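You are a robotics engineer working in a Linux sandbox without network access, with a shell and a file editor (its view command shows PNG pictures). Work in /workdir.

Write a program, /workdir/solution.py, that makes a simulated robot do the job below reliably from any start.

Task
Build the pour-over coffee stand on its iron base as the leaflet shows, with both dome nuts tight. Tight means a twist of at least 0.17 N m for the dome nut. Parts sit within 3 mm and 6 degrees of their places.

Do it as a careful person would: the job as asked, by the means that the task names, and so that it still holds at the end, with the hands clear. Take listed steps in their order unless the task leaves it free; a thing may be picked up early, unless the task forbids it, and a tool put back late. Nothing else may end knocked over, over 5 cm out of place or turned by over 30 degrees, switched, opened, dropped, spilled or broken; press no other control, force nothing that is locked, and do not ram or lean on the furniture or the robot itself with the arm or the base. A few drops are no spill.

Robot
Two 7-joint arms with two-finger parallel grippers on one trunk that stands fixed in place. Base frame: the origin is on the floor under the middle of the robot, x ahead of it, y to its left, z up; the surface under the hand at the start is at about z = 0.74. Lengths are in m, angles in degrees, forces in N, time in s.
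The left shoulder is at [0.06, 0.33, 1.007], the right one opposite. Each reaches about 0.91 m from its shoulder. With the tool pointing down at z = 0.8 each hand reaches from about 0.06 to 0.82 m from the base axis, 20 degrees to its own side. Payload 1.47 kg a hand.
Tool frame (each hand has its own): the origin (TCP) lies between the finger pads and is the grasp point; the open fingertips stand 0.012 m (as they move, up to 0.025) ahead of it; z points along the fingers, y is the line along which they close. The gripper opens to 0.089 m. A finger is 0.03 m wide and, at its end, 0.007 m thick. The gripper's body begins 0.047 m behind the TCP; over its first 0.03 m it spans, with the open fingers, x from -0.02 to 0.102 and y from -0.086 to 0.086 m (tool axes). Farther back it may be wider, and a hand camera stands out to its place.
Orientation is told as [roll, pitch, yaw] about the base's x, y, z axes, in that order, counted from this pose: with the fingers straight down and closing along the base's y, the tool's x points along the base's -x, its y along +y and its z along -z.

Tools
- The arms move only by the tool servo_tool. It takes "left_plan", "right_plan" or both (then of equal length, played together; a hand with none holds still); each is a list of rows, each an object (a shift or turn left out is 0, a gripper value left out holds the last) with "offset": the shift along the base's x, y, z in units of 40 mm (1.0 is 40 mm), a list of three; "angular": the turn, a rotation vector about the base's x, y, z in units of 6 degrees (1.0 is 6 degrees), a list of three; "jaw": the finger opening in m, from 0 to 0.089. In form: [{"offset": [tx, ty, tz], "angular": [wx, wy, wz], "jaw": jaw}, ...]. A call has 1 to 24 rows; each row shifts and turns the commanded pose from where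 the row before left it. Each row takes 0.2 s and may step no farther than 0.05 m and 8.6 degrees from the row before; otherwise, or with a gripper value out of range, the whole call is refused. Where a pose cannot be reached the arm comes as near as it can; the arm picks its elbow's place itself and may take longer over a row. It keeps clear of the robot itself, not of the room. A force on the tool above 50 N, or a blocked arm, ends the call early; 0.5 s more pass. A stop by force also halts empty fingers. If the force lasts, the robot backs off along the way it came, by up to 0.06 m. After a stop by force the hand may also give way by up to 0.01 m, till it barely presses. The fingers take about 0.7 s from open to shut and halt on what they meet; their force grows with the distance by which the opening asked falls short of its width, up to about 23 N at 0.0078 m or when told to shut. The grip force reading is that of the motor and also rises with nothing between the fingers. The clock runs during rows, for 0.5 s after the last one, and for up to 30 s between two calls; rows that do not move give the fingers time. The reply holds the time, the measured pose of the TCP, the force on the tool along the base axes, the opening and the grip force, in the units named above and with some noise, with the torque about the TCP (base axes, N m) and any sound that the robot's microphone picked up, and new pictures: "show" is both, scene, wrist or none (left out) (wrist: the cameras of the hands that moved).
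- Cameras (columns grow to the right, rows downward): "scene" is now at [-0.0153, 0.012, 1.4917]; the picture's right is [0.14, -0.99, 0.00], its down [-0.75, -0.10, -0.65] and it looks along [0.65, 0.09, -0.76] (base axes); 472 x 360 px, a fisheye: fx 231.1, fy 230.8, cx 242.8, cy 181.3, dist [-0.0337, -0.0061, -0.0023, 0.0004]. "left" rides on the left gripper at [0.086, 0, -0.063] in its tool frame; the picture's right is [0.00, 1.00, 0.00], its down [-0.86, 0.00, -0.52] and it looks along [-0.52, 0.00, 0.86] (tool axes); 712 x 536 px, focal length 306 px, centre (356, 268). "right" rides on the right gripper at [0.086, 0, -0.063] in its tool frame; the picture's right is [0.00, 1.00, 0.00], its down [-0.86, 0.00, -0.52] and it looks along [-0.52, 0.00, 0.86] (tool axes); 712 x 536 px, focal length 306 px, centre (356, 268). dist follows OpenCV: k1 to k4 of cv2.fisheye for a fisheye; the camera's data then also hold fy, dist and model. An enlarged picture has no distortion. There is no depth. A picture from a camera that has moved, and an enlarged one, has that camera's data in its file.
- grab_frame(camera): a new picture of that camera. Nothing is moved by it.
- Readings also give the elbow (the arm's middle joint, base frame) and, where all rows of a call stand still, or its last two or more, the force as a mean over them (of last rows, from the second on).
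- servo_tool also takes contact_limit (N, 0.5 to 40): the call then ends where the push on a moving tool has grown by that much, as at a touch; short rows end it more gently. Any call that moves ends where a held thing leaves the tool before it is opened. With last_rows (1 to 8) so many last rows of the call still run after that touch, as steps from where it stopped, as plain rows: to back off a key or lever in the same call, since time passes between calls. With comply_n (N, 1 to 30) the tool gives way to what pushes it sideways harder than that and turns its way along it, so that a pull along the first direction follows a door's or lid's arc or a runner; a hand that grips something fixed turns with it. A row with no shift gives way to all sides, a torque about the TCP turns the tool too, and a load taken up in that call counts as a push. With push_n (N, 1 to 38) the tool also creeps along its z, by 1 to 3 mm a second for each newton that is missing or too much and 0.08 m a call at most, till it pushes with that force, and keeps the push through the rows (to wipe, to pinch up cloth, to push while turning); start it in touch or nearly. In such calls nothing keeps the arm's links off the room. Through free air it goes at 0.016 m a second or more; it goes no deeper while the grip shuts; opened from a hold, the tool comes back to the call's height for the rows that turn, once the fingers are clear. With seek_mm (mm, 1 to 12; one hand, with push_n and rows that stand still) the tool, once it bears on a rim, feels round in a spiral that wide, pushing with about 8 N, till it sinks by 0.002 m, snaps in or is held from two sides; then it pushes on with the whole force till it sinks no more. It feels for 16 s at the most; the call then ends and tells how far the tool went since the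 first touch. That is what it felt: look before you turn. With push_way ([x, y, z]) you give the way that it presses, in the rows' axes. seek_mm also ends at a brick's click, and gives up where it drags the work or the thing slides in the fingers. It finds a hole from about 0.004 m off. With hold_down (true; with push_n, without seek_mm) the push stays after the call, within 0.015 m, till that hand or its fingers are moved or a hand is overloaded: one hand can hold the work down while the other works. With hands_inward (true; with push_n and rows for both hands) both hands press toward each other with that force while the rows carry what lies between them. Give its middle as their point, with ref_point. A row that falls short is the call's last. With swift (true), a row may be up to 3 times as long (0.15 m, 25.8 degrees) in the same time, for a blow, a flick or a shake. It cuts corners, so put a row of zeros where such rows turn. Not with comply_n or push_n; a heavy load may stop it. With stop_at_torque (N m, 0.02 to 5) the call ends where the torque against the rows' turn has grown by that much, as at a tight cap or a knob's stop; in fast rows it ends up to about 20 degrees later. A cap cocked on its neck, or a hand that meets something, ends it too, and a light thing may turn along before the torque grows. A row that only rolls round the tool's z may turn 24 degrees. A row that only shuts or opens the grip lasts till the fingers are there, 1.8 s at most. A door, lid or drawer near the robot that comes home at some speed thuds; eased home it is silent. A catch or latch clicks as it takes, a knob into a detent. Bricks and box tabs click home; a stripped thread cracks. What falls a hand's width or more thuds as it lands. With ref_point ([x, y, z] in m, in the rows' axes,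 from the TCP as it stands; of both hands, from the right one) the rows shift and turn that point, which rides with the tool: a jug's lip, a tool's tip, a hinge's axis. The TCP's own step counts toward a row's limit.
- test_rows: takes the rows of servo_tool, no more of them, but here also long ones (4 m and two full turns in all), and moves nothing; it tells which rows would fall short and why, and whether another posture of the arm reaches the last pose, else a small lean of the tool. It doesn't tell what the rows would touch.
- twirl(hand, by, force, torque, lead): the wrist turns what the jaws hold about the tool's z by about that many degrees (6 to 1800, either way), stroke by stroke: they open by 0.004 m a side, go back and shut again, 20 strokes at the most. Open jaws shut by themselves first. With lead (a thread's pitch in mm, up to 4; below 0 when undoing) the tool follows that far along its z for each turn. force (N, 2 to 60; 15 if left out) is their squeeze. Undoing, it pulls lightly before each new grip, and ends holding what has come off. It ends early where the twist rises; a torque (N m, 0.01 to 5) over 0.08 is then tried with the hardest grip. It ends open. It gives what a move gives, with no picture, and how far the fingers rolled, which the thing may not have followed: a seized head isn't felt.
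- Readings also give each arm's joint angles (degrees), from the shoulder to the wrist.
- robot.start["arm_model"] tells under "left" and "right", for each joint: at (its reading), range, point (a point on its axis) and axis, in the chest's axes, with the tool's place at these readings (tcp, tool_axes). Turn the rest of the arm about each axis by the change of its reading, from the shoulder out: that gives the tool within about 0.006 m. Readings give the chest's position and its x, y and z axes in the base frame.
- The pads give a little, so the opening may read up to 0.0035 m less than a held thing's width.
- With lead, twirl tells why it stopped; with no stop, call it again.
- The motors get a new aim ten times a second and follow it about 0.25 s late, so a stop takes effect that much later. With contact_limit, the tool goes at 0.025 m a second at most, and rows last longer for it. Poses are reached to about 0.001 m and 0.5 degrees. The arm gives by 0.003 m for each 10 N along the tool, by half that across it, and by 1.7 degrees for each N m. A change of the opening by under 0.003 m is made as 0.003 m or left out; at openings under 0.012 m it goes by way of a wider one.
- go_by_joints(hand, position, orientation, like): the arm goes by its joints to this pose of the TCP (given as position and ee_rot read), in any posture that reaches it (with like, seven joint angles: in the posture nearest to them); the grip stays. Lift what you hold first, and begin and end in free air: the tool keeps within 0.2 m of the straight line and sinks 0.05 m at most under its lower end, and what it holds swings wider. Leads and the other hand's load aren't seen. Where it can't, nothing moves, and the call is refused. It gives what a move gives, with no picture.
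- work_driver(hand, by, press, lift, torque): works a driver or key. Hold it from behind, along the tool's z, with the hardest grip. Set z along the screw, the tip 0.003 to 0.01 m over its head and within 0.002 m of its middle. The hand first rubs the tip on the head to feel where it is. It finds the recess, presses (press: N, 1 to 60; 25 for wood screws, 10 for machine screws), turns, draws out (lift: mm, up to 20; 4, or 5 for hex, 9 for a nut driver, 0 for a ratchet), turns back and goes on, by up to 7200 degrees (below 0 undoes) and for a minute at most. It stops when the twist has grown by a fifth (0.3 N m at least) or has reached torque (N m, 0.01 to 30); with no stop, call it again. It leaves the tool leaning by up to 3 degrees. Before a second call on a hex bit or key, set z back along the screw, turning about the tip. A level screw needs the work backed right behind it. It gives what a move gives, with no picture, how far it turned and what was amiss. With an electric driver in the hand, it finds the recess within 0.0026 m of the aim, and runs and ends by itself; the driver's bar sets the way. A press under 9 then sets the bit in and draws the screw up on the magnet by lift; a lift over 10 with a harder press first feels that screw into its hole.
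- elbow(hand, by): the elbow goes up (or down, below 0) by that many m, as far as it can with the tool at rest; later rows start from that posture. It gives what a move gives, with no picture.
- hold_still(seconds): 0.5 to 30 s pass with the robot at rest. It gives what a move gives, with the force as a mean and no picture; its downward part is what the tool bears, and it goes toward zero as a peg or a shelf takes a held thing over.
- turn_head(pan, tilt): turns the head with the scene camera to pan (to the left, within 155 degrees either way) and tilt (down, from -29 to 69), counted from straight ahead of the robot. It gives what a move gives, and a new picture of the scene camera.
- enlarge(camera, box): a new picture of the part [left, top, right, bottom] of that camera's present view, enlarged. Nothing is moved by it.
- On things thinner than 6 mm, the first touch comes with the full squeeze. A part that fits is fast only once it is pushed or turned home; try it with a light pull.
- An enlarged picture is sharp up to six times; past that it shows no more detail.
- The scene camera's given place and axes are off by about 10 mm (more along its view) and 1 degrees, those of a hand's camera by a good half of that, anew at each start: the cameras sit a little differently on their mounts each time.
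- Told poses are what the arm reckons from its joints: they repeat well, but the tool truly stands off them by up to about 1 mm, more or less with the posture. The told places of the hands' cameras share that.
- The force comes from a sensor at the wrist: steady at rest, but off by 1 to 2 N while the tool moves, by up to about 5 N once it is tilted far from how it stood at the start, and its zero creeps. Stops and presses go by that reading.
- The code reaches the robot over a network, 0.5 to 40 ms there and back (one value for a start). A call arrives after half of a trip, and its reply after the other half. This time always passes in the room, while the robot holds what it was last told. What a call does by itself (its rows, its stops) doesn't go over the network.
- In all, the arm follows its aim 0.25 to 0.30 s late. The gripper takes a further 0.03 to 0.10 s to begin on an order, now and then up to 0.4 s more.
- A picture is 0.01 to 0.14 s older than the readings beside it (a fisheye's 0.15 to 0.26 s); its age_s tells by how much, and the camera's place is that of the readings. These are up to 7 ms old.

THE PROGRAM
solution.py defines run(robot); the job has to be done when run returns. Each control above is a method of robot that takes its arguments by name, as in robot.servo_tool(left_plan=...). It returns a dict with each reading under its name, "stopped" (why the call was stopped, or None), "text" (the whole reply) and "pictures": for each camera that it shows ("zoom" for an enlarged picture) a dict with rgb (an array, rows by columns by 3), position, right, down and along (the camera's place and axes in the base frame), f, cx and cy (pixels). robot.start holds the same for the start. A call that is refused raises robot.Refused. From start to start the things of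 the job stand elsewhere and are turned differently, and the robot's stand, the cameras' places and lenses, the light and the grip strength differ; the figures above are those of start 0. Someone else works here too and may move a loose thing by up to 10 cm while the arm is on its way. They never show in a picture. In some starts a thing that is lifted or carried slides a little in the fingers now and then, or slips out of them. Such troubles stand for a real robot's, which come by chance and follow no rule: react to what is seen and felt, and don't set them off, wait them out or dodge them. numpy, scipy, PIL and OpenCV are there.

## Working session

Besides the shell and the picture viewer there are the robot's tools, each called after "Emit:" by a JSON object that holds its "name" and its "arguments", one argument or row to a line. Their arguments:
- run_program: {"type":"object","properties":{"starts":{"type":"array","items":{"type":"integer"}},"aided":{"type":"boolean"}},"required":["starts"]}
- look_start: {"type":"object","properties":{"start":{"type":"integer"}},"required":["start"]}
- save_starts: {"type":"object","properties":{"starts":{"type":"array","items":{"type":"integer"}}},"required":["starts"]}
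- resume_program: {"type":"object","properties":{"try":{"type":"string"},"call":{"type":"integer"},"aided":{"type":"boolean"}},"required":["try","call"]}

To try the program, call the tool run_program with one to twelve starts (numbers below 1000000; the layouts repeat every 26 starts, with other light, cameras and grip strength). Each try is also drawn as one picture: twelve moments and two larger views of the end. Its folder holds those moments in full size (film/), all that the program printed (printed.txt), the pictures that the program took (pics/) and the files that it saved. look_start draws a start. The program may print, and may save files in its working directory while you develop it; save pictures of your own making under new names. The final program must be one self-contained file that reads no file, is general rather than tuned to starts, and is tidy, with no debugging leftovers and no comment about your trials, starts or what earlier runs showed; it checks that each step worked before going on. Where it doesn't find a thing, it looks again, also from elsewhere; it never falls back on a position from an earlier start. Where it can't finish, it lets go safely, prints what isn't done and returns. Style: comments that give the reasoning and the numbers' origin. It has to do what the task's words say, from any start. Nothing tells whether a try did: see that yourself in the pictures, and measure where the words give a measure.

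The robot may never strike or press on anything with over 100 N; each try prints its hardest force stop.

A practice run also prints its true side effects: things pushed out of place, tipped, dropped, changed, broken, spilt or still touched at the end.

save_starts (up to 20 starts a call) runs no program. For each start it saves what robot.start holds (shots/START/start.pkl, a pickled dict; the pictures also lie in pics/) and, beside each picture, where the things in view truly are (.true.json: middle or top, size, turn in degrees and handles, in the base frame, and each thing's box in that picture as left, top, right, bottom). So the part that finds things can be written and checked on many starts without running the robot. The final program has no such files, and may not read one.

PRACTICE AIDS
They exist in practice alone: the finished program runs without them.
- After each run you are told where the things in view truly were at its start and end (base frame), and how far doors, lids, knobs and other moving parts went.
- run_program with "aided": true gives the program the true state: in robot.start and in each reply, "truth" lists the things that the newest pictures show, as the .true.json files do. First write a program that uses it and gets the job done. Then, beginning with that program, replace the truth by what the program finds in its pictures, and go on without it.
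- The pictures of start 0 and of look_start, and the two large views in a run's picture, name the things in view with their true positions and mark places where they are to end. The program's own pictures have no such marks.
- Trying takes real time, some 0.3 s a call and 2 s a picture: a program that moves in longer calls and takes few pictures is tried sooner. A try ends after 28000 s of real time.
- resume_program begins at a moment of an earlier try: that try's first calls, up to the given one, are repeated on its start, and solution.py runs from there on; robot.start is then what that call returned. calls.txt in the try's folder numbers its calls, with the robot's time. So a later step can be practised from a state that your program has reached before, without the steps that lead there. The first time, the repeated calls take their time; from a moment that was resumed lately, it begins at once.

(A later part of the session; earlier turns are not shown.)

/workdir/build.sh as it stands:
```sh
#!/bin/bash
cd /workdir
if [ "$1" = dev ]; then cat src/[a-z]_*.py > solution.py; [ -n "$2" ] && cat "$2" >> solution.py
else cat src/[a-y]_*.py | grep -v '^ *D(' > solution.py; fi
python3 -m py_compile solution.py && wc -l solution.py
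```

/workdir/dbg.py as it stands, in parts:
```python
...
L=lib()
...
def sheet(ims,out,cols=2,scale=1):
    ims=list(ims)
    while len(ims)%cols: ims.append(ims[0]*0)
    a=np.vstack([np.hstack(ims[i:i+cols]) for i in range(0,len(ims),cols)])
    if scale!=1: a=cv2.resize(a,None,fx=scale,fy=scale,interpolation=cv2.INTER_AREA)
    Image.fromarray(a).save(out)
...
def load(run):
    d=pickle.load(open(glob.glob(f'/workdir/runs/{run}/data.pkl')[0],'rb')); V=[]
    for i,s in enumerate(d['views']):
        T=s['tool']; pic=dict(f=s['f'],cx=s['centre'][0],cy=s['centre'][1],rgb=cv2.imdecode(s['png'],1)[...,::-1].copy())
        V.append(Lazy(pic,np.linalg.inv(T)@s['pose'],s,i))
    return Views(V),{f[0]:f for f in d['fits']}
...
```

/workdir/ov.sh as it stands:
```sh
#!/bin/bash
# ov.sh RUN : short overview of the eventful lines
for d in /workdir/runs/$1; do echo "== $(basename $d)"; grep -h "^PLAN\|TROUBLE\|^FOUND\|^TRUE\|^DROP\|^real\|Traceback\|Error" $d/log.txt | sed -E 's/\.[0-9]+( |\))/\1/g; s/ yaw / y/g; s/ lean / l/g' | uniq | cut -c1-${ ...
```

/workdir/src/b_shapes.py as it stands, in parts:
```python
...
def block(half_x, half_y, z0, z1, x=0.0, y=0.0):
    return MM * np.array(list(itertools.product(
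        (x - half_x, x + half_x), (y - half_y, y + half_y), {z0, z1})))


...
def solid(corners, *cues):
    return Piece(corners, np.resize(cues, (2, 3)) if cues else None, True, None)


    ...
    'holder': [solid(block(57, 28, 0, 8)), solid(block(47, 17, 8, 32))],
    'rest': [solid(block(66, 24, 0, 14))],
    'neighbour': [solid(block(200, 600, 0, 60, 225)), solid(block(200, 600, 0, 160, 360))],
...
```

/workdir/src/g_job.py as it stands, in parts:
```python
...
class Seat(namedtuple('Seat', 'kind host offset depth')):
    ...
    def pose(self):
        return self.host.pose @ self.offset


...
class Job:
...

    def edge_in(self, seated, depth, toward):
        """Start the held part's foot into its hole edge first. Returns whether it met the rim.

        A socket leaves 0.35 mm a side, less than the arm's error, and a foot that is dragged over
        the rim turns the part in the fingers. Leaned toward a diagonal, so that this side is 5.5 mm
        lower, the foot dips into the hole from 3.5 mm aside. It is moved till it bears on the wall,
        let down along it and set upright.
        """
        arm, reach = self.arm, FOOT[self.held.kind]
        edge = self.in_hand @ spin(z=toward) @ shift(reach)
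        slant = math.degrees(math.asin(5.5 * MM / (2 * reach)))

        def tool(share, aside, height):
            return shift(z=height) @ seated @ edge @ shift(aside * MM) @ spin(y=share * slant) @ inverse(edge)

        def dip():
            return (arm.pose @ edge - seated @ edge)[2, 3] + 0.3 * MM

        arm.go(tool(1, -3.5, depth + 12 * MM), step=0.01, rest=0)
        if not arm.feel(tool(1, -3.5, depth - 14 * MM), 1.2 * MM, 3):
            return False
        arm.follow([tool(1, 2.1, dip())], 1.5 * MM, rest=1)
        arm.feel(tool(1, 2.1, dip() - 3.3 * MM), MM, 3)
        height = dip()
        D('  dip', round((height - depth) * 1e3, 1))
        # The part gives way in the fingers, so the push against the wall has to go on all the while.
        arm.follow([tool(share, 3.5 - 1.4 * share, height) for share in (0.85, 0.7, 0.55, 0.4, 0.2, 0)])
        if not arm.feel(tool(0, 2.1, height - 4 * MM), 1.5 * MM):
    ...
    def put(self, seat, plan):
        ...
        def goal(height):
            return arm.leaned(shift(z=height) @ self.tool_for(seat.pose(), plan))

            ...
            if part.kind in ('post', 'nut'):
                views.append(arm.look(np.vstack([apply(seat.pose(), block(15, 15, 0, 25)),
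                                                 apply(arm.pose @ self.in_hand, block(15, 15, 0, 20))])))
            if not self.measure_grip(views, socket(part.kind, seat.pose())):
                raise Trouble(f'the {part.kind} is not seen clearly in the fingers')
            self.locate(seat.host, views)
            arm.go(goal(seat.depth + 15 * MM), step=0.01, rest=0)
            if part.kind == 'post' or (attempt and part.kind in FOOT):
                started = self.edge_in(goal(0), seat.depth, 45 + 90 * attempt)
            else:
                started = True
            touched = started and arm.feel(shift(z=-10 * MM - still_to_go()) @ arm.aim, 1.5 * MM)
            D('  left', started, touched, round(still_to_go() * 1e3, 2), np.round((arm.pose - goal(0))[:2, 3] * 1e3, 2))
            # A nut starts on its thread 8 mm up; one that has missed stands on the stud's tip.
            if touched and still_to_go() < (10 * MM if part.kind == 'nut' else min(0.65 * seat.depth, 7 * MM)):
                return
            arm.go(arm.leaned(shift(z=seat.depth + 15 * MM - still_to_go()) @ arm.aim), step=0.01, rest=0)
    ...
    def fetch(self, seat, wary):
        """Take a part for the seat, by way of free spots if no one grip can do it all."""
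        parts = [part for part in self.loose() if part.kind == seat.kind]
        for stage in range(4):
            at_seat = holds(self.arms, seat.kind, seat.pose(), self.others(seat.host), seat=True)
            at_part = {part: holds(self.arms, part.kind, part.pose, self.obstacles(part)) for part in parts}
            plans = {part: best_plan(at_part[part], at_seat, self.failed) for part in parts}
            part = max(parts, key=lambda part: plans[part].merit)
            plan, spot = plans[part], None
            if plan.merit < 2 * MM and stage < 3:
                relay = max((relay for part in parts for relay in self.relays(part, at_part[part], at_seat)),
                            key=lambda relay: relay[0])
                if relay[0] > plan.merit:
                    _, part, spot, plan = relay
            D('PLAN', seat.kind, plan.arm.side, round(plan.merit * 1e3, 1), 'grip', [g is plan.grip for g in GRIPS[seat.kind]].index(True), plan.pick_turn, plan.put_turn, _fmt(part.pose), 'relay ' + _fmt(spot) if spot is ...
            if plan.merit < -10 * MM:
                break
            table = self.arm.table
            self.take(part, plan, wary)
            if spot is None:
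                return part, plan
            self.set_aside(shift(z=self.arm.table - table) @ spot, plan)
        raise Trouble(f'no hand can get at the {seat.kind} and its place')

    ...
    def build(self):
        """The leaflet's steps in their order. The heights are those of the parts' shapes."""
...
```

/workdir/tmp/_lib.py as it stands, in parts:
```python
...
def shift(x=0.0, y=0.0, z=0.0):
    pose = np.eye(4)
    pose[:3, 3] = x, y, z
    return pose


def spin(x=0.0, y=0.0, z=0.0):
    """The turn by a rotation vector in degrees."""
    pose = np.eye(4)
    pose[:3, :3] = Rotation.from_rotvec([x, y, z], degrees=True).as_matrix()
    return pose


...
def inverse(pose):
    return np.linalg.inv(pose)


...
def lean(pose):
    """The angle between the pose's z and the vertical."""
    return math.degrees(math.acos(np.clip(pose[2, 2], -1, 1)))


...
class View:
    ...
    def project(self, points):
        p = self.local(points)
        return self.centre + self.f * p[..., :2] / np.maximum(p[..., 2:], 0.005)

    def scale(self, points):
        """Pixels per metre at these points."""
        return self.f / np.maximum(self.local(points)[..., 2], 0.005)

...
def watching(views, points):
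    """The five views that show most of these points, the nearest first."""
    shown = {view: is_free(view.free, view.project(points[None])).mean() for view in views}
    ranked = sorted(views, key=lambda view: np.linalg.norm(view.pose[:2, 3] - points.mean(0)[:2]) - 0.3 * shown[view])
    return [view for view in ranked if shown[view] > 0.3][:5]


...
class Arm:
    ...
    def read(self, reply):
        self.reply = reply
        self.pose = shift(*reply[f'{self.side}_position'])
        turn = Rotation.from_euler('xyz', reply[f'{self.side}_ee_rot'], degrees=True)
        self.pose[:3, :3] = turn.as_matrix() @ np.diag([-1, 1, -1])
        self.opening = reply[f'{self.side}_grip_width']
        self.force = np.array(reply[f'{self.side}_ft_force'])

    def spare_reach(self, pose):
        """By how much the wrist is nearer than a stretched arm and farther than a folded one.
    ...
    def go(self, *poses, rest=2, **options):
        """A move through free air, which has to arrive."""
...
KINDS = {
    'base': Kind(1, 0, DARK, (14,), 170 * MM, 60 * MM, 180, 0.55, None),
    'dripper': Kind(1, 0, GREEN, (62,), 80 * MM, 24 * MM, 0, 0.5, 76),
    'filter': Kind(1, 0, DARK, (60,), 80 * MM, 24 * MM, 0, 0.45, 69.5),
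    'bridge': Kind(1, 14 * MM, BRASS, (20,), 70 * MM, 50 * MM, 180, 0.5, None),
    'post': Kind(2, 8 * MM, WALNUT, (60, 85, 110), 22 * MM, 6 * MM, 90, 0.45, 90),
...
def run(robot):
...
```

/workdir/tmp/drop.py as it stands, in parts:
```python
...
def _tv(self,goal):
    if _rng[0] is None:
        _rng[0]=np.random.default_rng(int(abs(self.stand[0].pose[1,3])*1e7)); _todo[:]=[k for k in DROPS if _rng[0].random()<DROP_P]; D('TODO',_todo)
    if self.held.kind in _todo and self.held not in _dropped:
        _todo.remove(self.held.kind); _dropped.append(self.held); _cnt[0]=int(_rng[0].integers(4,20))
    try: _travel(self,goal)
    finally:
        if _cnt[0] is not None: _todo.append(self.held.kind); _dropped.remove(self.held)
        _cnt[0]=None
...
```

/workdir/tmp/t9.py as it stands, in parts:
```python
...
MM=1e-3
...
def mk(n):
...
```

View /workdir/tmp/a.png

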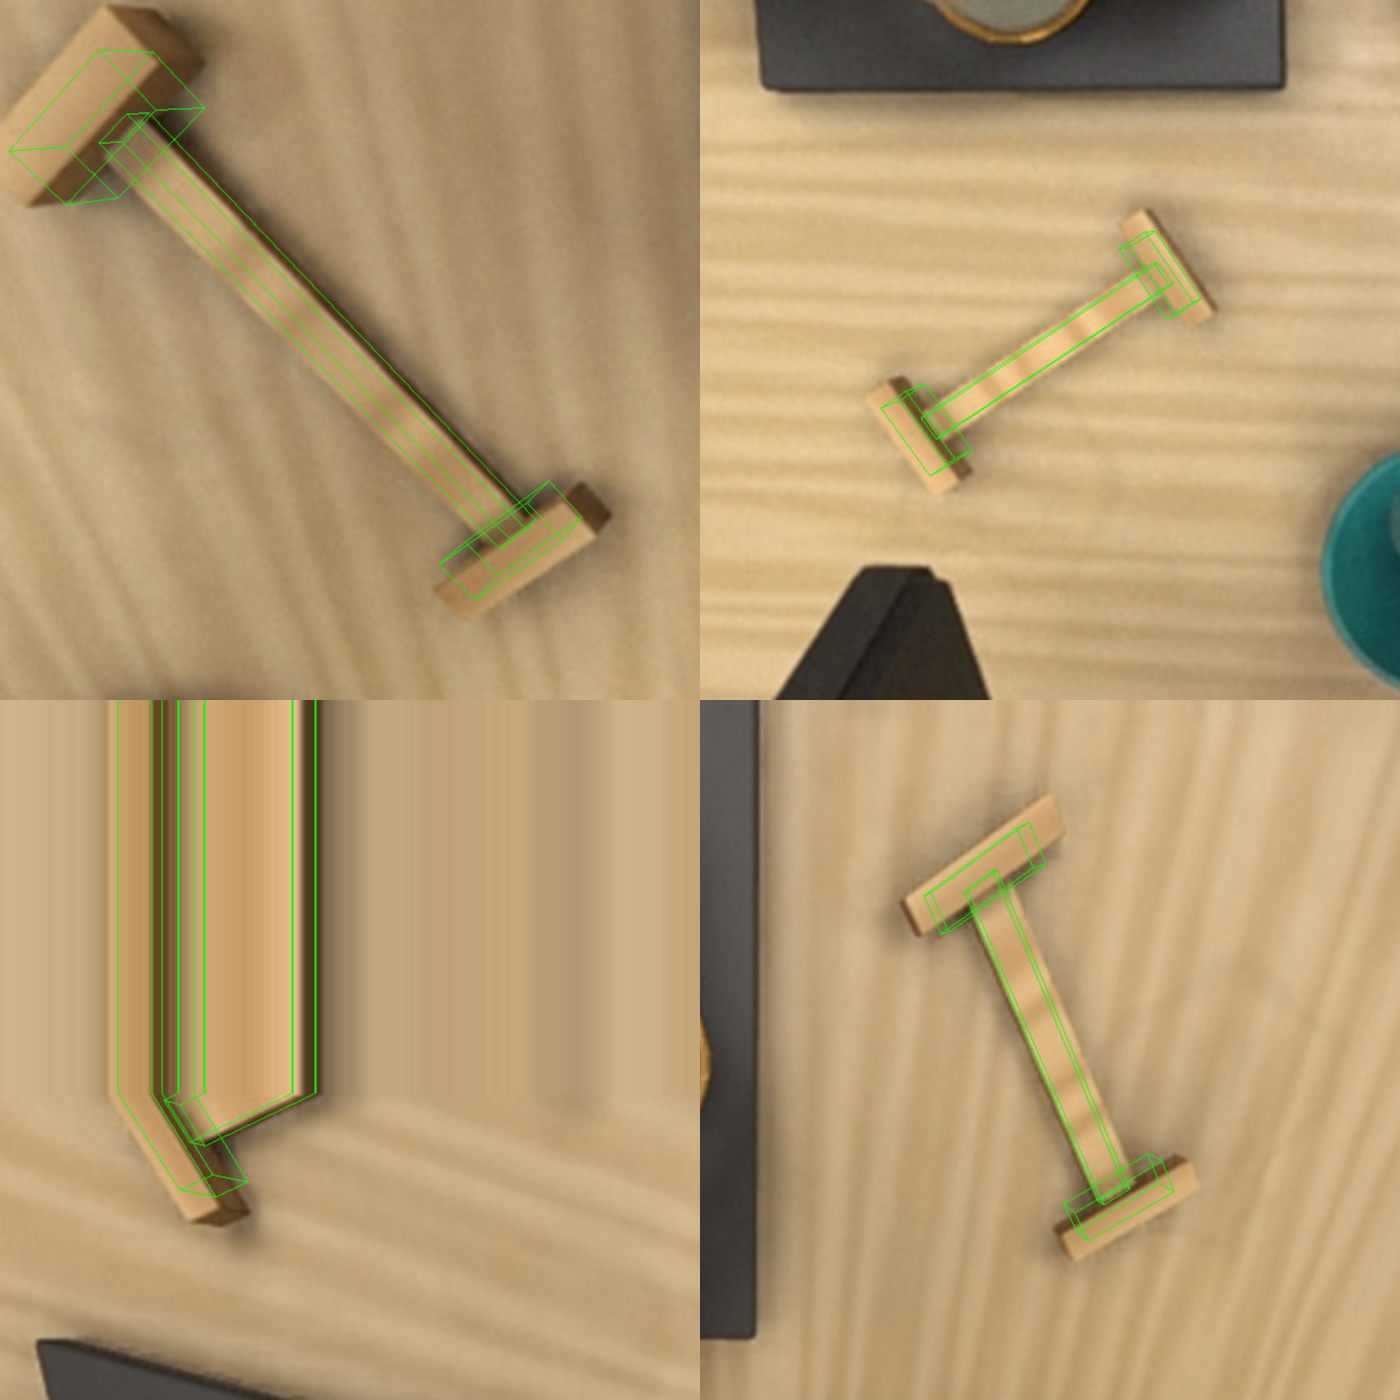

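```bash
cd /workdir && python3 - <<'E'
p='src/b_shapes.py'; s=open(p).read()
s=s.replace("""    'rest': [solid(block(66, 24, 0, 14))],""","""    'rest': [solid(block(59, 6, 0, 5)), solid(block(6, 24, 0, 14, 59)), solid(block(6, 24, 0, 14, -59))],""")
open(p,'w').write(s)
p='src/g_job.py'; s=open(p).read()
s=s.replace("def edge_in(self, seated, depth, toward):","def edge_in(self, seated, depth, attempt):")
s=s.replace("""        edge = self.in_hand @ spin(z=toward) @ shift(reach)
        slant""","""        slant""")
s=s.replace("""        arm.go(tool(1, -3.5, depth + 12 * MM), step=0.01, rest=0)
        if not arm.feel""","""        # Each attempt goes on to the next diagonal toward which the arm can lean.
        for diagonal in range(attempt, attempt + 4):
            edge = self.in_hand @ spin(z=45 + 90 * diagonal) @ shift(reach)
            if arm.spare_reach(tool(1, 3.5, depth + 12 * MM)) > 5 * MM:
                break
        arm.go(tool(1, -3.5, depth + 12 * MM), step=0.01, rest=0)
        if not arm.feel""")
s=s.replace("self.edge_in(goal(0), seat.depth, 45 + 90 * attempt)","self.edge_in(goal(0), seat.depth, attempt)")
s=s.replace("if plan.merit < -10 * MM:","if plan.merit < -16 * MM:")
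open(p,'w').write(s)
E
python3 tmp/t12.py bridge
cat > tmp/t13.py <<'E'
# spare reach of the leaned post at its seat, for the planned arm
import sys; sys.path.insert(0,'/workdir/tmp'); import t9
from t9 import *
import math
for n in range(13):
    t9.out=[]; job=mk(n); res=[]
    def fit_part(seat):
        if seat.kind!='post': raise StopIteration
        part,plan=job.fetch(seat,False); part.pose=seat.pose(); job.stand.append(part)
        ih=L.inverse(plan.grip.tool); seated=seat.pose()@L.spin(z=plan.put_turn)@plan.grip.tool; r=[]
        for d in range(4):
            edge=ih@L.spin(z=45+90*d)@L.shift(.0113); T=L.shift(z=.036)@seated@edge@L.shift(.0035)@L.spin(y=14)@L.inverse(edge); r.append(round(plan.arm.spare_reach(T)*1e3))
        res.append((plan.arm.side,r))
    job.fit_part=fit_part
    try: job.build()
    except StopIteration: pass
    print(n,res)
E
python3 tmp/t13.py
```

```text
1 bridge mid [  1. -64.  15.] lean 17 | 10.7 left 22 wrist -29 reach 195 tl 17 {} 1.3s
4 bridge mid [ 38. -72.  13.] lean 17 | 3.0 right 17 wrist 10 reach 204 tl 39 {'rest': 5, 'base': 4} 1.3s
5 bridge mid [ -23. -132.   18.] lean 0 | 10.7 left 11 wrist -33 reach 198 tl 25 {} 1.3s
6 bridge mid [ -2. -83.  12.] lean 13 | 8.7 left 15 wrist -2 reach 226 tl 37 {} 1.0s
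8 bridge mid [-10. -26.  24.] lean 0 | -8.3 left 15 wrist -12 reach 188 tl 25 {'base': 5, 'post': -5, 'beaker': -7} 1.6s
11 bridge mid [-11.  73.  13.] lean 15 | 2.8 left 15 wrist -12 reach 203 tl 38 {'rest': 5, 'base': 4, 'beaker': 4} 0.9s
1 bridge mid [-17. -98.   3.] lean 0 | 4.1 left 15 wrist -7 reach 238 tl 25 {'base': 5} 1.1s
11 bridge mid [-42.  62.  13.] lean 20 | 2.1 right 17 wrist 26 reach 203 tl 41 {'base': 4, 'rest': 3} 0.4s
5 bridge mid [-18. -91.   4.] lean 0 | -2.1 left 20 wrist -46 reach 106 tl 0 {'rest': -1} 1.0s
8 bridge mid [-45. -64.  15.] lean 20 | 4.2 left 15 wrist -33 reach 199 tl 41 {'base': 6, 'rest': 6} 0.6s
0 [('left', [105, 187, 129, 45]), ('left', [165, 221, 220, 126])]
1 [('left', [107, 189, 131, 46]), ('left', [168, 218, 223, 129])]
2 [('right', [-5, 76, 139, 61]), ('left', [102, 183, 121, 39])]
3 [('left', [87, 166, 103, 21]), ('left', [156, 233, 202, 110])]
4 [('left', [149, 235, 182, 94]), ('left', [197, 187, 215, 167])]
5 [('left', [46, 117, 43, -30]), ('left', [135, 217, 158, 74])]
6 [('left', [78, 150, 77, 3]), ('right', [40, 127, 180, 95])]
7 [('right', [19, 103, 162, 80]), ('left', [96, 172, 105, 26])]
8 [('left', [118, 198, 134, 53]), ('left', [186, 202, 233, 141])]
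9 [('left', [143, 234, 191, 99]), ('left', [175, 206, 223, 157])]
10 [('left', [99, 179, 117, 35]), ('left', [166, 222, 214, 122])]
11 [('right', [140, 231, 203, 186]), ('left', [137, 227, 183, 91])]
12 [('left', [87, 167, 103, 22]), ('left', [157, 232, 203, 111])]
```

```bash
cd /workdir
(cat tmp/drop.py; echo "DROPS=['post','post','beaker','bridge','dripper','filter']; DROP_P=0.85") | sed 's/integers(4,20)/integers(6,22)/' > tmp/x.py; ./build.sh dev tmp/x.py
```

```text
1654 solution.py
```

Emit:
{"name": "run_program", "arguments": {
  "starts": [26,28,33,35,36,38,29],
  "aided": true
}}

```text
start 26: the program ran to its end; ended at 1032 s after 600 calls; force stops 0; side effects: none; picture: runs/021_start26/film.png
truly, at the start (base frame, m): iron stand base middle [0.67, 0.043, 0.759], turned -90.0 degrees; walnut post middle [0.772, 0.073, 0.814], turned -86.0 degrees; walnut post middle [0.776, 0.013, 0.814], turned -86.0 degrees; glass beaker middle [0.444, 0.188, 0.786], turned -141.0 degrees; brass bridge middle [0.554, 0.095, 0.758], turned -89.0 degrees; teal dripper middle [0.614, -0.131, 0.773], turned 18.0 degrees; mesh filter middle [0.739, -0.156, 0.772], turned -85.0 degrees; dome nut middle [0.717, 0.225, 0.75], turned 173.0 degrees; dome nut middle [0.694, 0.175, 0.75], turned -122.0 degrees; crank grip middle [0.565, -0.288, 0.758], turned -90.0 degrees; bridge rest middle [0.554, 0.095, 0.747], turned -89.0 degrees; crank nut middle [0.645, -0.278, 0.749], turned -90.0 degrees; mill crank middle [0.565, -0.391, 0.751], turned -90.0 degrees; red tape gun middle [0.569, 0.454, 0.769], turned 10.0 degrees; crank spacer middle [0.645, -0.335, 0.744], turned -90.0 degrees; grind setting ring middle [0.645, -0.4, 0.75], turned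 -90.0 degrees
truly, at the end (base frame, m): iron stand base middle [0.67, 0.043, 0.759], turned -90.0 degrees; walnut post middle [0.669, 0.119, 0.82], turned -90.0 degrees; walnut post middle [0.67, -0.033, 0.82], turned -90.0 degrees; glass beaker middle [0.67, 0.043, 0.8], turned -37.0 degrees; brass bridge middle [0.67, 0.044, 0.87], turned -90.0 degrees; teal dripper middle [0.67, 0.044, 0.895], turned 32.0 degrees; mesh filter middle [0.67, 0.044, 0.91], turned -157.0 degrees; dome nut middle [0.67, -0.033, 0.89], turned -47.0 degrees; dome nut middle [0.669, 0.119, 0.89], turned 4.0 degrees; brown carton back bottom flap middle [0.436, 0.67, 0.751], turned to 0.0 degrees (shut 90.0, open 0.0); brown carton right bottom flap middle [0.44, 0.64, 0.744], turned to -0.0 degrees (shut 90.0, open 0.0); brown carton back wall middle [0.525, 0.67, 0.751], turned to 178.0 degrees (shut 90.0, open 0.0); brown carton right wall middle [0.525, 0.64, 0.744], turned to 2.0 degrees (shut 90.0, open 0.0); brown carton front bottom flap middle [0.436, 0.81, 0.742], turned to 0.0 degrees (shut 90.0, open 0.0); ring burr middle [0.56, -0.628, 0.75], turned -90.0 degrees; brown carton left bottom flap middle [0.44, 0.84, 0.748], turned to 0.0 degrees (shut 90.0, open 0.0)
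truly, parts that move: brown carton back bottom flap turns from 90 (shut) to 0 (open) degrees: 0 at the start, 0 to 0 on the way, 0 at the end; brown carton right bottom flap turns from 90 (shut) to 0 (open) degrees: -0 at the start, -0 to -0 on the way, -0 at the end; brown carton back wall turns from 90 (shut) to 0 (open) degrees: 178 at the start, 178 to 178 on the way, 178 at the end; brown carton right wall turns from 90 (shut) to 0 (open) degrees: 2 at the start, 2 to 2 on the way, 2 at the end; brown carton front bottom flap turns from 90 (shut) to 0 (open) degrees: 0 at the start, 0 to 0 on the way, 0 at the end; brown carton left bottom flap turns from 90 (shut) to 0 (open) degrees: 0 at the start, 0 to 0 on the way, 0 at the end; brown carton back top flap turns from 90 (shut) to 0 (open) degrees: 0 at the start, 0 to 0 on the way, 0 at the end
Fitting the post: dropped on purpose.
Fitting the beaker: dropped on purpose.
Fitting the dripper: dropped on purpose.
Fitting the filter: dropped on purpose.
Fitting the filter: the fingers closed to 0 mm on the filter.
The stand is built.

start 28: the program ran to its end; ended at 1142 s after 669 calls; force stops 0; side effects: none; picture: runs/021_start28/film.png
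truly, at the start (base frame, m): iron stand base middle [0.67, 0.042, 0.759], turned -88.0 degrees; walnut post middle [0.773, 0.021, 0.814], turned -95.0 degrees; walnut post middle [0.768, -0.038, 0.814], turned -95.0 degrees; glass beaker middle [0.402, 0.164, 0.786], turned -125.0 degrees; brass bridge middle [0.505, 0.039, 0.758], turned -92.0 degrees; teal dripper middle [0.508, -0.164, 0.773], turned 64.0 degrees; mesh filter middle [0.692, -0.145, 0.772], turned -97.0 degrees; dome nut middle [0.565, 0.224, 0.75], turned 71.0 degrees; dome nut middle [0.675, 0.2, 0.75], turned -177.0 degrees; bridge rest middle [0.505, 0.039, 0.747], turned -92.0 degrees; crank grip middle [0.565, -0.288, 0.758], turned -90.0 degrees; red tape gun middle [0.569, 0.454, 0.769], turned 10.0 degrees
truly, at the end (base frame, m): iron stand base middle [0.67, 0.042, 0.759], turned -88.0 degrees; walnut post middle [0.668, 0.118, 0.82], turned -90.0 degrees; walnut post middle [0.673, -0.034, 0.82], turned -180.0 degrees; glass beaker middle [0.67, 0.043, 0.8], turned 121.0 degrees; brass bridge middle [0.671, 0.042, 0.87], turned -88.0 degrees; teal dripper middle [0.672, 0.042, 0.895], turned -62.0 degrees; mesh filter middle [0.7, -0.22, 0.772], turned -157.0 degrees; brown carton back bottom flap middle [0.436, 0.67, 0.751], turned to 0.0 degrees (shut 90.0, open 0.0); brown carton back wall middle [0.525, 0.67, 0.751], turned to 178.0 degrees (shut 90.0, open 0.0); brown carton front bottom flap middle [0.436, 0.81, 0.742], turned to 0.0 degrees (shut 90.0, open 0.0); ring burr middle [0.56, -0.628, 0.75], turned -90.0 degrees; brown carton left bottom flap middle [0.44, 0.84, 0.748], turned to 0.0 degrees (shut 90.0, open 0.0); grounds drawer middle [0.597, -0.725, 0.762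], turned -90.0 degrees; brown carton back top flap middle [0.614, 0.67, 0.751], turned to 0.0 degrees (shut 90.0, open 0.0); red tape gun middle [0.569, 0.454, 0.769], turned 10.0 degrees; brown carton left wall middle [0.525, 0.84, 0.748], turned to 2.0 degrees (shut 90.0, open 0.0)
truly, parts that move: brown carton back bottom flap turns from 90 (shut) to 0 (open) degrees: 0 at the start, 0 to 0 on the way, 0 at the end; brown carton right bottom flap turns from 90 (shut) to 0 (open) degrees: -0 at the start, -0 to -0 on the way, -0 at the end; brown carton back wall turns from 90 (shut) to 0 (open) degrees: 178 at the start, 178 to 178 on the way, 178 at the end; brown carton front bottom flap turns from 90 (shut) to 0 (open) degrees: 0 at the start, 0 to 0 on the way, 0 at the end; brown carton left bottom flap turns from 90 (shut) to 0 (open) degrees: 0 at the start, 0 to 0 on the way, 0 at the end; brown carton back top flap turns from 90 (shut) to 0 (open) degrees: 0 at the start, 0 to 0 on the way, 0 at the end; brown carton right wall turns from 90 (shut) to 0 (open) degrees: 2 at the start, 2 to 2 on the way, 2 at the end; brown carton left wall turns from 90 (shut) to 0 (open) degrees: 2 at the start, 2 to 2 on the way, 2 at the end
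Fitting the post: dropped on purpose.
Fitting the beaker: dropped on purpose.
Fitting the bridge: dropped on purpose.
Fitting the dripper: dropped on purpose.
Fitting the filter: dropped on purpose.
Fitting the filter: the filter is nowhere to be seen.
Giving up: the filter could not be fitted.
Not in place: filter.

start 33: the program ran to its end; ended at 1213 s after 693 calls; force stops 0; side effects: none; picture: runs/021_start33/film.png
truly, at the start (base frame, m): iron stand base middle [0.663, 0.022, 0.759], turned -86.0 degrees; walnut post middle [0.763, 0.017, 0.814], turned -90.0 degrees; walnut post middle [0.763, -0.043, 0.814], turned -90.0 degrees; glass beaker middle [0.491, 0.196, 0.786], turned -43.0 degrees; brass bridge middle [0.553, 0.031, 0.758], turned -89.0 degrees; teal dripper middle [0.609, -0.163, 0.773], turned -144.0 degrees; mesh filter middle [0.751, -0.197, 0.772], turned -102.0 degrees; dome nut middle [0.449, 0.073, 0.75], turned -108.0 degrees; dome nut middle [0.393, 0.169, 0.75], turned -114.0 degrees; crank grip middle [0.565, -0.288, 0.758], turned -90.0 degrees; crank nut middle [0.645, -0.278, 0.749], turned -90.0 degrees; mill crank middle [0.565, -0.391, 0.751], turned -90.0 degrees; bridge rest middle [0.553, 0.031, 0.747], turned -89.0 degrees; crank spacer middle [0.645, -0.335, 0.744], turned -90.0 degrees; grind setting ring middle [0.645, -0.4, 0.75], turned -90.0 degrees; spoked bearing ring middle [0.725, -0.298, 0.75], turned -90.0 degrees
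truly, at the end (base frame, m): iron stand base middle [0.663, 0.022, 0.759], turned -86.0 degrees; walnut post middle [0.658, 0.098, 0.82], turned -88.0 degrees; walnut post middle [0.668, -0.054, 0.82], turned 93.0 degrees; glass beaker middle [0.663, 0.022, 0.8], turned -147.0 degrees; brass bridge middle [0.663, 0.022, 0.87], turned -86.0 degrees; teal dripper middle [0.664, 0.023, 0.895], turned -174.0 degrees; mesh filter middle [0.664, 0.023, 0.91], turned -139.0 degrees; dome nut middle [0.668, -0.053, 0.89], turned 85.0 degrees; dome nut middle [0.658, 0.098, 0.89], turned 102.0 degrees; brown carton back bottom flap middle [0.436, 0.67, 0.751], turned to 0.0 degrees (shut 90.0, open 0.0); brown carton back wall middle [0.525, 0.67, 0.751], turned to 178.0 degrees (shut 90.0, open 0.0); brown carton front bottom flap middle [0.436, 0.81, 0.742], turned to 0.0 degrees (shut 90.0, open 0.0); ring burr middle [0.56, -0.628, 0.75], turned -90.0 degrees; brown carton left bottom flap middle [0.44, 0.84, 0.748], turned to 0.0 degrees (shut 90.0, open 0.0); grounds drawer middle [0.597, -0.725, 0.762], turned -90.0 degrees; brown carton back top flap middle [0.614, 0.67, 0.751], turned to 0.0 degrees (shut 90.0, open 0.0)
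truly, parts that move: brown carton back bottom flap turns from 90 (shut) to 0 (open) degrees: 0 at the start, 0 to 0 on the way, 0 at the end; brown carton right bottom flap turns from 90 (shut) to 0 (open) degrees: -0 at the start, -0 to -0 on the way, -0 at the end; brown carton back wall turns from 90 (shut) to 0 (open) degrees: 178 at the start, 178 to 178 on the way, 178 at the end; brown carton right wall turns from 90 (shut) to 0 (open) degrees: 2 at the start, 2 to 2 on the way, 2 at the end; brown carton front bottom flap turns from 90 (shut) to 0 (open) degrees: 0 at the start, 0 to 0 on the way, 0 at the end; brown carton left bottom flap turns from 90 (shut) to 0 (open) degrees: 0 at the start, 0 to 0 on the way, 0 at the end; brown carton back top flap turns from 90 (shut) to 0 (open) degrees: 0 at the start, 0 to 0 on the way, 0 at the end
Fitting the post: dropped on purpose.
Fitting the beaker: dropped on purpose.
Fitting the bridge: dropped on purpose.
Fitting the dripper: dropped on purpose.
Fitting the filter: dropped on purpose.
Fitting the filter: the fingers closed to 0 mm on the filter.
The stand is built.

start 35: the program ran to its end; ended at 1138 s after 690 calls; force stops 0; side effects: po dripper was dropped, not set down; po beaker was dropped, not set down; po bridge was dropped, not set down; picture: runs/021_start35/film.png
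truly, at the start (base frame, m): iron stand base middle [0.667, 0.114, 0.759], turned -94.0 degrees; walnut post middle [0.774, 0.221, 0.814], turned -91.0 degrees; walnut post middle [0.773, 0.161, 0.814], turned -91.0 degrees; glass beaker middle [0.699, 0.351, 0.786], turned -79.0 degrees; brass bridge middle [0.514, 0.138, 0.758], turned -94.0 degrees; teal dripper middle [0.493, -0.055, 0.773], turned 125.0 degrees; mesh filter middle [0.714, -0.085, 0.772], turned -112.0 degrees; dome nut middle [0.633, 0.253, 0.75], turned -55.0 degrees; dome nut middle [0.419, 0.171, 0.75], turned -53.0 degrees; crank grip middle [0.565, -0.188, 0.758], turned -90.0 degrees; crank nut middle [0.645, -0.178, 0.749], turned -90.0 degrees; bridge rest middle [0.514, 0.138, 0.747], turned -94.0 degrees; mill crank middle [0.565, -0.291, 0.751], turned -90.0 degrees; red tape gun middle [0.569, 0.554, 0.769], turned 10.0 degrees; crank spacer middle [0.645, -0.235, 0.744], turned -90.0 degrees; grind setting ring middle [0.645, -0.3, 0.75], turned -90.0 degrees
truly, at the end (base frame, m): iron stand base middle [0.667, 0.114, 0.759], turned -94.0 degrees; walnut post middle [0.662, 0.038, 0.82], turned -95.0 degrees; walnut post middle [0.672, 0.19, 0.82], turned 85.0 degrees; glass beaker middle [0.667, 0.114, 0.8], turned 115.0 degrees; brass bridge middle [0.668, 0.113, 0.87], turned -94.0 degrees; teal dripper middle [0.667, 0.113, 0.895], turned 111.0 degrees; mesh filter middle [0.667, 0.112, 0.91], turned -54.0 degrees; dome nut middle [0.672, 0.189, 0.89], turned 63.0 degrees; dome nut middle [0.662, 0.038, 0.89], turned 169.0 degrees; brown carton back bottom flap middle [0.436, 0.77, 0.751], turned to 0.0 degrees (shut 90.0, open 0.0); brown carton back wall middle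 [0.525, 0.77, 0.751], turned to 178.0 degrees (shut 90.0, open 0.0); ring burr middle [0.56, -0.528, 0.75], turned -90.0 degrees; red tape gun middle [0.569, 0.554, 0.769], turned 10.0 degrees; grounds drawer middle [0.597, -0.625, 0.762], turned -90.0 degrees; brown carton front bottom flap middle [0.436, 0.91, 0.742], turned to 0.0 degrees (shut 90.0, open 0.0); brown carton back top flap middle [0.614, 0.77, 0.751], turned to 0.0 degrees (shut 90.0, open 0.0)
truly, parts that move: brown carton back bottom flap turns from 90 (shut) to 0 (open) degrees: 0 at the start, 0 to 0 on the way, 0 at the end; brown carton back wall turns from 90 (shut) to 0 (open) degrees: 178 at the start, 178 to 178 on the way, 178 at the end; brown carton front bottom flap turns from 90 (shut) to 0 (open) degrees: 0 at the start, 0 to 0 on the way, 0 at the end; brown carton back top flap turns from 90 (shut) to 0 (open) degrees: 0 at the start, 0 to 0 on the way, 0 at the end; brown carton right top flap turns from 90 (shut) to 0 (open) degrees: -0 at the start, -0 to -0 on the way, -0 at the end; brown carton right bottom flap turns from 90 (shut) to 0 (open) degrees: -0 at the start, -0 to -0 on the way, -0 at the end
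Fitting the post: dropped on purpose.
Fitting the post: dropped on purpose.
Fitting the beaker: dropped on purpose.
Fitting the bridge: dropped on purpose.
Fitting the dripper: dropped on purpose.
Fitting the filter: dropped on purpose.
The stand is built.

start 36: the program ran to its end; ended at 1610 s after 920 calls; force stops 0; side effects: none; picture: runs/021_start36/film.png
truly, at the start (base frame, m): iron stand base middle [0.66, 0.015, 0.759], turned -90.0 degrees; walnut post middle [0.758, 0.128, 0.814], turned -92.0 degrees; walnut post middle [0.756, 0.068, 0.814], turned -92.0 degrees; glass beaker middle [0.727, 0.248, 0.786], turned 79.0 degrees; brass bridge middle [0.519, 0.035, 0.758], turned -84.0 degrees; teal dripper middle [0.524, -0.198, 0.773], turned 175.0 degrees; mesh filter middle [0.749, -0.171, 0.772], turned -87.0 degrees; dome nut middle [0.583, 0.177, 0.75], turned -176.0 degrees; dome nut middle [0.69, 0.167, 0.75], turned 18.0 degrees; bridge rest middle [0.519, 0.035, 0.747], turned -84.0 degrees; crank grip middle [0.565, -0.288, 0.758], turned -90.0 degrees; post holder middle [0.757, 0.098, 0.756], turned -92.0 degrees; red tape gun middle [0.569, 0.454, 0.769], turned 10.0 degrees; crank nut middle [0.645, -0.278, 0.749], turned -90.0 degrees; crank spacer middle [0.645, -0.335, 0.744], turned -90.0 degrees; mill crank middle [0.565, -0.391, 0.751], turned -90.0 degrees
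truly, at the end (base frame, m): iron stand base middle [0.66, 0.016, 0.759], turned -90.0 degrees; walnut post middle [0.66, 0.092, 0.82], turned -90.0 degrees; walnut post middle [0.66, -0.06, 0.82], turned -1.0 degrees; glass beaker middle [0.66, 0.015, 0.8], turned 34.0 degrees; brass bridge middle [0.66, 0.016, 0.87], turned -90.0 degrees; teal dripper middle [0.66, 0.016, 0.895], turned -138.0 degrees; mesh filter middle [0.548, -0.198, 0.772], turned -57.0 degrees; brown carton back bottom flap middle [0.436, 0.67, 0.751], turned to 0.0 degrees (shut 90.0, open 0.0); brown carton back wall middle [0.525, 0.67, 0.751], turned to 178.0 degrees (shut 90.0, open 0.0); brown carton front bottom flap middle [0.436, 0.81, 0.742], turned to 0.0 degrees (shut 90.0, open 0.0); ring burr middle [0.56, -0.628, 0.75], turned -90.0 degrees; brown carton left bottom flap middle [0.44, 0.84, 0.748], turned to 0.0 degrees (shut 90.0, open 0.0); grounds drawer middle [0.597, -0.725, 0.762], turned -90.0 degrees; brown carton back top flap middle [0.614, 0.67, 0.751], turned to 0.0 degrees (shut 90.0, open 0.0); red tape gun middle [0.569, 0.454, 0.769], turned 10.0 degrees; brown carton left wall middle [0.525, 0.84, 0.748], turned to 2.0 degrees (shut 90.0, open 0.0)
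truly, parts that move: brown carton back bottom flap turns from 90 (shut) to 0 (open) degrees: 0 at the start, 0 to 0 on the way, 0 at the end; brown carton right bottom flap turns from 90 (shut) to 0 (open) degrees: -0 at the start, -0 to -0 on the way, -0 at the end; brown carton back wall turns from 90 (shut) to 0 (open) degrees: 178 at the start, 178 to 178 on the way, 178 at the end; brown carton front bottom flap turns from 90 (shut) to 0 (open) degrees: 0 at the start, 0 to 0 on the way, 0 at the end; brown carton left bottom flap turns from 90 (shut) to 0 (open) degrees: 0 at the start, 0 to 0 on the way, 0 at the end; brown carton right wall turns from 90 (shut) to 0 (open) degrees: 2 at the start, 2 to 2 on the way, 2 at the end; brown carton back top flap turns from 90 (shut) to 0 (open) degrees: 0 at the start, 0 to 0 on the way, 0 at the end; brown carton left wall turns from 90 (shut) to 0 (open) degrees: 2 at the start, 2 to 2 on the way, 2 at the end
Fitting the post: dropped on purpose.
Fitting the post: dropped on purpose.
Fitting the post: the fingers met something on their way to the post.
Fitting the post: the fingers met something on their way to the post.
Fitting the post: the fingers met something on their way to the post.
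Fitting the post: the fingers met something on their way to the post.
Fitting the post: the post is not where it was.
Fitting the beaker: dropped on purpose.
Fitting the dripper: dropped on purpose.
Fitting the filter: dropped on purpose.
Fitting the filter: the filter is nowhere to be seen.
Giving up: the filter could not be fitted.
Not in place: filter.

start 38: the program ran to its end; ended at 1107 s after 641 calls; force stops 0; side effects: none; picture: runs/021_start38/film.png
truly, at the start (base frame, m): iron stand base middle [0.675, 0.021, 0.759], turned -88.0 degrees; walnut post middle [0.776, 0.101, 0.814], turned -92.0 degrees; walnut post middle [0.774, 0.041, 0.814], turned -92.0 degrees; glass beaker middle [0.446, 0.164, 0.786], turned 61.0 degrees; brass bridge middle [0.546, 0.012, 0.758], turned -96.0 degrees; teal dripper middle [0.502, -0.163, 0.773], turned -132.0 degrees; mesh filter middle [0.709, -0.176, 0.772], turned 42.0 degrees; dome nut middle [0.703, 0.254, 0.75], turned -118.0 degrees; dome nut middle [0.569, 0.165, 0.75], turned -106.0 degrees; crank grip middle [0.565, -0.288, 0.758], turned -90.0 degrees; crank nut middle [0.645, -0.278, 0.749], turned -90.0 degrees; mill crank middle [0.565, -0.391, 0.751], turned -90.0 degrees; crank spacer middle [0.645, -0.335, 0.744], turned -90.0 degrees; grind setting ring middle [0.645, -0.4, 0.75], turned -90.0 degrees; red tape gun middle [0.569, 0.454, 0.769], turned 10.0 degrees; spoked bearing ring middle [0.725, -0.298, 0.75], turned -90.0 degrees
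truly, at the end (base frame, m): iron stand base middle [0.675, 0.021, 0.759], turned -88.0 degrees; walnut post middle [0.672, 0.097, 0.82], turned -179.0 degrees; walnut post middle [0.678, -0.055, 0.82], turned -88.0 degrees; glass beaker middle [0.676, 0.021, 0.8], turned 70.0 degrees; brass bridge middle [0.675, 0.02, 0.87], turned -88.0 degrees; teal dripper middle [0.675, 0.021, 0.895], turned -87.0 degrees; mesh filter middle [0.796, -0.204, 0.772], turned 73.0 degrees; brown carton back bottom flap middle [0.436, 0.67, 0.751], turned to 0.0 degrees (shut 90.0, open 0.0); brown carton back wall middle [0.525, 0.67, 0.751], turned to 178.0 degrees (shut 90.0, open 0.0); brown carton front bottom flap middle [0.436, 0.81, 0.742], turned to 0.0 degrees (shut 90.0, open 0.0); ring burr middle [0.56, -0.628, 0.75], turned -90.0 degrees; brown carton left bottom flap middle [0.44, 0.84, 0.748], turned to 0.0 degrees (shut 90.0, open 0.0); grounds drawer middle [0.597, -0.725, 0.762], turned -90.0 degrees; brown carton back top flap middle [0.614, 0.67, 0.751], turned to 0.0 degrees (shut 90.0, open 0.0); red tape gun middle [0.569, 0.454, 0.769], turned 10.0 degrees; brown carton left wall middle [0.525, 0.84, 0.748], turned to 2.0 degrees (shut 90.0, open 0.0)
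truly, parts that move: brown carton back bottom flap turns from 90 (shut) to 0 (open) degrees: 0 at the start, 0 to 0 on the way, 0 at the end; brown carton right bottom flap turns from 90 (shut) to 0 (open) degrees: -0 at the start, -0 to -0 on the way, -0 at the end; brown carton back wall turns from 90 (shut) to 0 (open) degrees: 178 at the start, 178 to 178 on the way, 178 at the end; brown carton front bottom flap turns from 90 (shut) to 0 (open) degrees: 0 at the start, 0 to 0 on the way, 0 at the end; brown carton left bottom flap turns from 90 (shut) to 0 (open) degrees: 0 at the start, 0 to 0 on the way, 0 at the end; brown carton back top flap turns from 90 (shut) to 0 (open) degrees: 0 at the start, 0 to 0 on the way, 0 at the end; brown carton right top flap turns from 90 (shut) to 0 (open) degrees: -0 at the start, -0 to -0 on the way, -0 at the end; brown carton right wall turns from 90 (shut) to 0 (open) degrees: 2 at the start, 2 to 2 on the way, 2 at the end
Fitting the post: dropped on purpose.
Fitting the beaker: dropped on purpose.
Fitting the bridge: dropped on purpose.
Fitting the filter: dropped on purpose.
Fitting the filter: the filter is nowhere to be seen.
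Giving up: the filter could not be fitted.
Not in place: filter.

start 29: the program ran to its end; ended at 1458 s after 875 calls; force stops 0; side effects: none; picture: runs/021_start29/film.png
truly, at the start (base frame, m): iron stand base middle [0.665, 0.0, 0.759], turned -90.0 degrees; walnut post middle [0.776, 0.13, 0.814], turned -89.0 degrees; walnut post middle [0.777, 0.07, 0.814], turned -89.0 degrees; glass beaker middle [0.578, 0.195, 0.786], turned 95.0 degrees; brass bridge middle [0.515, -0.002, 0.758], turned -57.0 degrees; teal dripper middle [0.45, -0.16, 0.773], turned 178.0 degrees; mesh filter middle [0.688, -0.184, 0.772], turned -16.0 degrees; dome nut middle [0.456, 0.178, 0.75], turned 22.0 degrees; dome nut middle [0.692, 0.15, 0.75], turned 24.0 degrees; crank grip middle [0.565, -0.288, 0.758], turned -90.0 degrees; bridge rest middle [0.515, -0.002, 0.747], turned -57.0 degrees; crank nut middle [0.645, -0.278, 0.749], turned -90.0 degrees; mill crank middle [0.565, -0.391, 0.751], turned -90.0 degrees; crank spacer middle [0.645, -0.335, 0.744], turned -90.0 degrees; grind setting ring middle [0.645, -0.4, 0.75], turned -90.0 degrees; spoked bearing ring middle [0.725, -0.298, 0.75], turned -90.0 degrees
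truly, at the end (base frame, m): iron stand base middle [0.665, 0.0, 0.759], turned -90.0 degrees; walnut post middle [0.666, -0.075, 0.82], turned -90.0 degrees; walnut post middle [0.665, 0.076, 0.82], turned -180.0 degrees; glass beaker middle [0.665, 0.0, 0.8], turned 161.0 degrees; brass bridge middle [0.664, 0.001, 0.87], turned -90.0 degrees; teal dripper middle [0.664, 0.001, 0.895], turned -138.0 degrees; mesh filter middle [0.406, -0.354, 0.771], turned -17.0 degrees; brown carton back bottom flap middle [0.436, 0.67, 0.751], turned to 0.0 degrees (shut 90.0, open 0.0); brown carton back wall middle [0.525, 0.67, 0.751], turned to 178.0 degrees (shut 90.0, open 0.0); brown carton front bottom flap middle [0.436, 0.81, 0.742], turned to 0.0 degrees (shut 90.0, open 0.0); ring burr middle [0.56, -0.628, 0.75], turned -90.0 degrees; brown carton left bottom flap middle [0.44, 0.84, 0.748], turned to 0.0 degrees (shut 90.0, open 0.0); grounds drawer middle [0.597, -0.725, 0.762], turned -90.0 degrees; brown carton back top flap middle [0.614, 0.67, 0.751], turned to 0.0 degrees (shut 90.0, open 0.0); red tape gun middle [0.569, 0.454, 0.769], turned 10.0 degrees; brown carton left wall middle [0.525, 0.84, 0.748], turned to 2.0 degrees (shut 90.0, open 0.0)
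truly, parts that move: brown carton back bottom flap turns from 90 (shut) to 0 (open) degrees: 0 at the start, 0 to 0 on the way, 0 at the end; brown carton right bottom flap turns from 90 (shut) to 0 (open) degrees: -0 at the start, -0 to -0 on the way, -0 at the end; brown carton back wall turns from 90 (shut) to 0 (open) degrees: 178 at the start, 178 to 178 on the way, 178 at the end; brown carton right wall turns from 90 (shut) to 0 (open) degrees: 2 at the start, 2 to 2 on the way, 2 at the end; brown carton front bottom flap turns from 90 (shut) to 0 (open) degrees: 0 at the start, 0 to 0 on the way, 0 at the end; brown carton left bottom flap turns from 90 (shut) to 0 (open) degrees: 0 at the start, 0 to 0 on the way, 0 at the end; brown carton back top flap turns from 90 (shut) to 0 (open) degrees: 0 at the start, 0 to 0 on the way, 0 at the end; brown carton left wall turns from 90 (shut) to 0 (open) degrees: 2 at the start, 2 to 2 on the way, 2 at the end
Fitting the post: dropped on purpose.
Fitting the beaker: dropped on purpose.
Fitting the bridge: dropped on purpose.
Fitting the bridge: a part slipped out of the right hand.
Fitting the bridge: a part slipped out of the left hand.
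Fitting the bridge: a part slipped out of the right hand.
Fitting the bridge: the bridge is not where it was.
Fitting the filter: a part slipped out of the right hand.
Fitting the filter: dropped on purpose.
Fitting the filter: the filter is nowhere to be seen.
Giving up: the filter could not be fitted.
Not in place: filter.
```

```bash
cd /workdir; rm -rf runs/021*/pics; cat > tmp/v1.py <<'E'
# v1.py run:x,y ... : crops of the last n views round a point
import sys; sys.path.insert(0,'/workdir')
from dbg import *
ims=[]
for a in sys.argv[2:]:
    run,p,*rng=a.split(':'); p=np.array([*map(float,p.split(',')),0.77]); V,F=load(run)
    ids=range(*map(int,rng[0].split('-'))) if rng else range(len(V)-36,len(V)-24)
    vs=L.watching([V[i] for i in ids],p[None])[:int(sys.argv[1])]
    for v in vs:
        uv=v.project(p); h=0.11*v.scale(p); n=300
        im=cv2.warpAffine(v.rgb,np.array([[n/2/h,0,n/2-uv[0]*n/2/h],[0,n/2/h,n/2-uv[1]*n/2/h]]),(n,n)); cv2.putText(im,f'{run[4:]} {v.id}',(3,14),0,.5,(255,255,255),1); ims.append(im)
    ims+=[ims[0]*0]*(int(sys.argv[1])-len(vs))
sheet(ims,'/workdir/tmp/a.png',int(sys.argv[1]))
E
python3 tmp/v1.py 4 021_start28:.7,-.22 021_start36:.548,-.198 021_start38:.796,-.204 021_start29:.406,-.354 020_start6:.651,-.349; W=130 ./ov.sh "021_start35"; grep -h "set_aside" runs/021_start35/log.txt | grep "feel" | cut -c1-230
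```

```text
== 021_start35
PLAN post left 5 grip 0 0 270 (774 220 747) y-0 l0 
DROP at (637 35 980) y-3 l144.8
TROUBLE dropped on purpose
FOUND post (657 58 753) y-4 l0 0 was (773 220 747) y-0 l0.0
TRUE [([0.658, 0.059, 0.82], [0.754, 0.886]), ([0.773, 0.159, 0.814], [0.748, 0.88])]
PLAN post left 12 grip 0 0 0 (773 158 746) y-2 l0 relay (610 -49 738) y0 l0.0
DROP at (773 158 979) y-1 l144.8
TROUBLE dropped on purpose
FOUND post (760 76 747) y172 l78 0 was (773 158 747) y-1 l0.0
TRUE [([0.658, 0.059, 0.82], [0.754, 0.886]), ([0.719, 0.127, 0.762], [0.74, 0.784])]
PLAN post right 12 grip 0 0 0 (657 58 753) y-4 l0 relay (610 -49 738) y0 l0.0
PLAN post right 12 grip 0 0 270 (610 -48 738) y0 l0 
PLAN post left 5 grip 15 180 0 (760 76 747) y172 l78 relay (410 71 738) y0 l0.0
PLAN post left 12 grip 0 0 270 (410 71 739) y0 l0 
PLAN beaker left 12 grip 0 0 210 (699 350 739) y2 l0 
DROP at (681 263 989) y-24 l164.8
TROUBLE dropped on purpose
FOUND beaker (715 285 766) y-56 l79 0 was (699 350 739) y2 l0.0
TRUE [([0.726, 0.242, 0.776], [0.727, 0.825])]
PLAN beaker left -3 grip 6 15 15 (715 285 766) y-56 l79 relay (410 225 768) y90 l90.0
PLAN beaker left 11 grip 3 180 345 (411 224 769) y90 l90 relay (410 271 739) y0 l0.0
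PLAN beaker right 12 grip 0 60 330 (409 271 739) y0 l0 
PLAN bridge left 11 grip 0 180 180 (514 137 753) y85 l0 
DROP at (566 138 914) y-94 l179.9
TROUBLE dropped on purpose
TRUE [([0.516, 0.137, 0.758], [0.754, 0.762])]
PLAN bridge left 11 grip 1 0 180 (516 137 753) y-94 l0 
PLAN nut left 10 grip 0 330 75 (418 170 740) y1 l0 
PLAN nut left 9 grip 0 90 90 (633 252 739) y0 l0 
PLAN dripper left 12 grip 0 315 105 (492 -55 739) y0 l0 
DROP at (544 9 977) y-33 l160.2
TROUBLE dropped on purpose
FOUND dripper (531 -15 767) y38 l77 0 was (492 -54 739) y-43 l0.0
TRUE [([0.554, 0.008, 0.777], [0.717, 0.837])]
PLAN dripper left 11 grip 2 345 0 (531 -15 767) y38 l77 relay (410 162 768) y-90 l76.0
PLAN dripper right 9 grip 0 90 195 (409 164 768) y-90 l76 
PLAN filter right 12 grip 0 105 0 (713 -85 739) y-1 l0 
DROP at (664 -97 1041) y104 l158.9
TROUBLE dropped on purpose
FOUND filter (695 -93 739) y105 l0 0 was (714 -85 740) y104 l0.0
TRUE [([0.695, -0.092, 0.772], [0.74, 0.804])]
PLAN filter left 11 grip 1 330 30 (695 -93 739) y105 l0 
real 2476 cpu 519 MB 342
```

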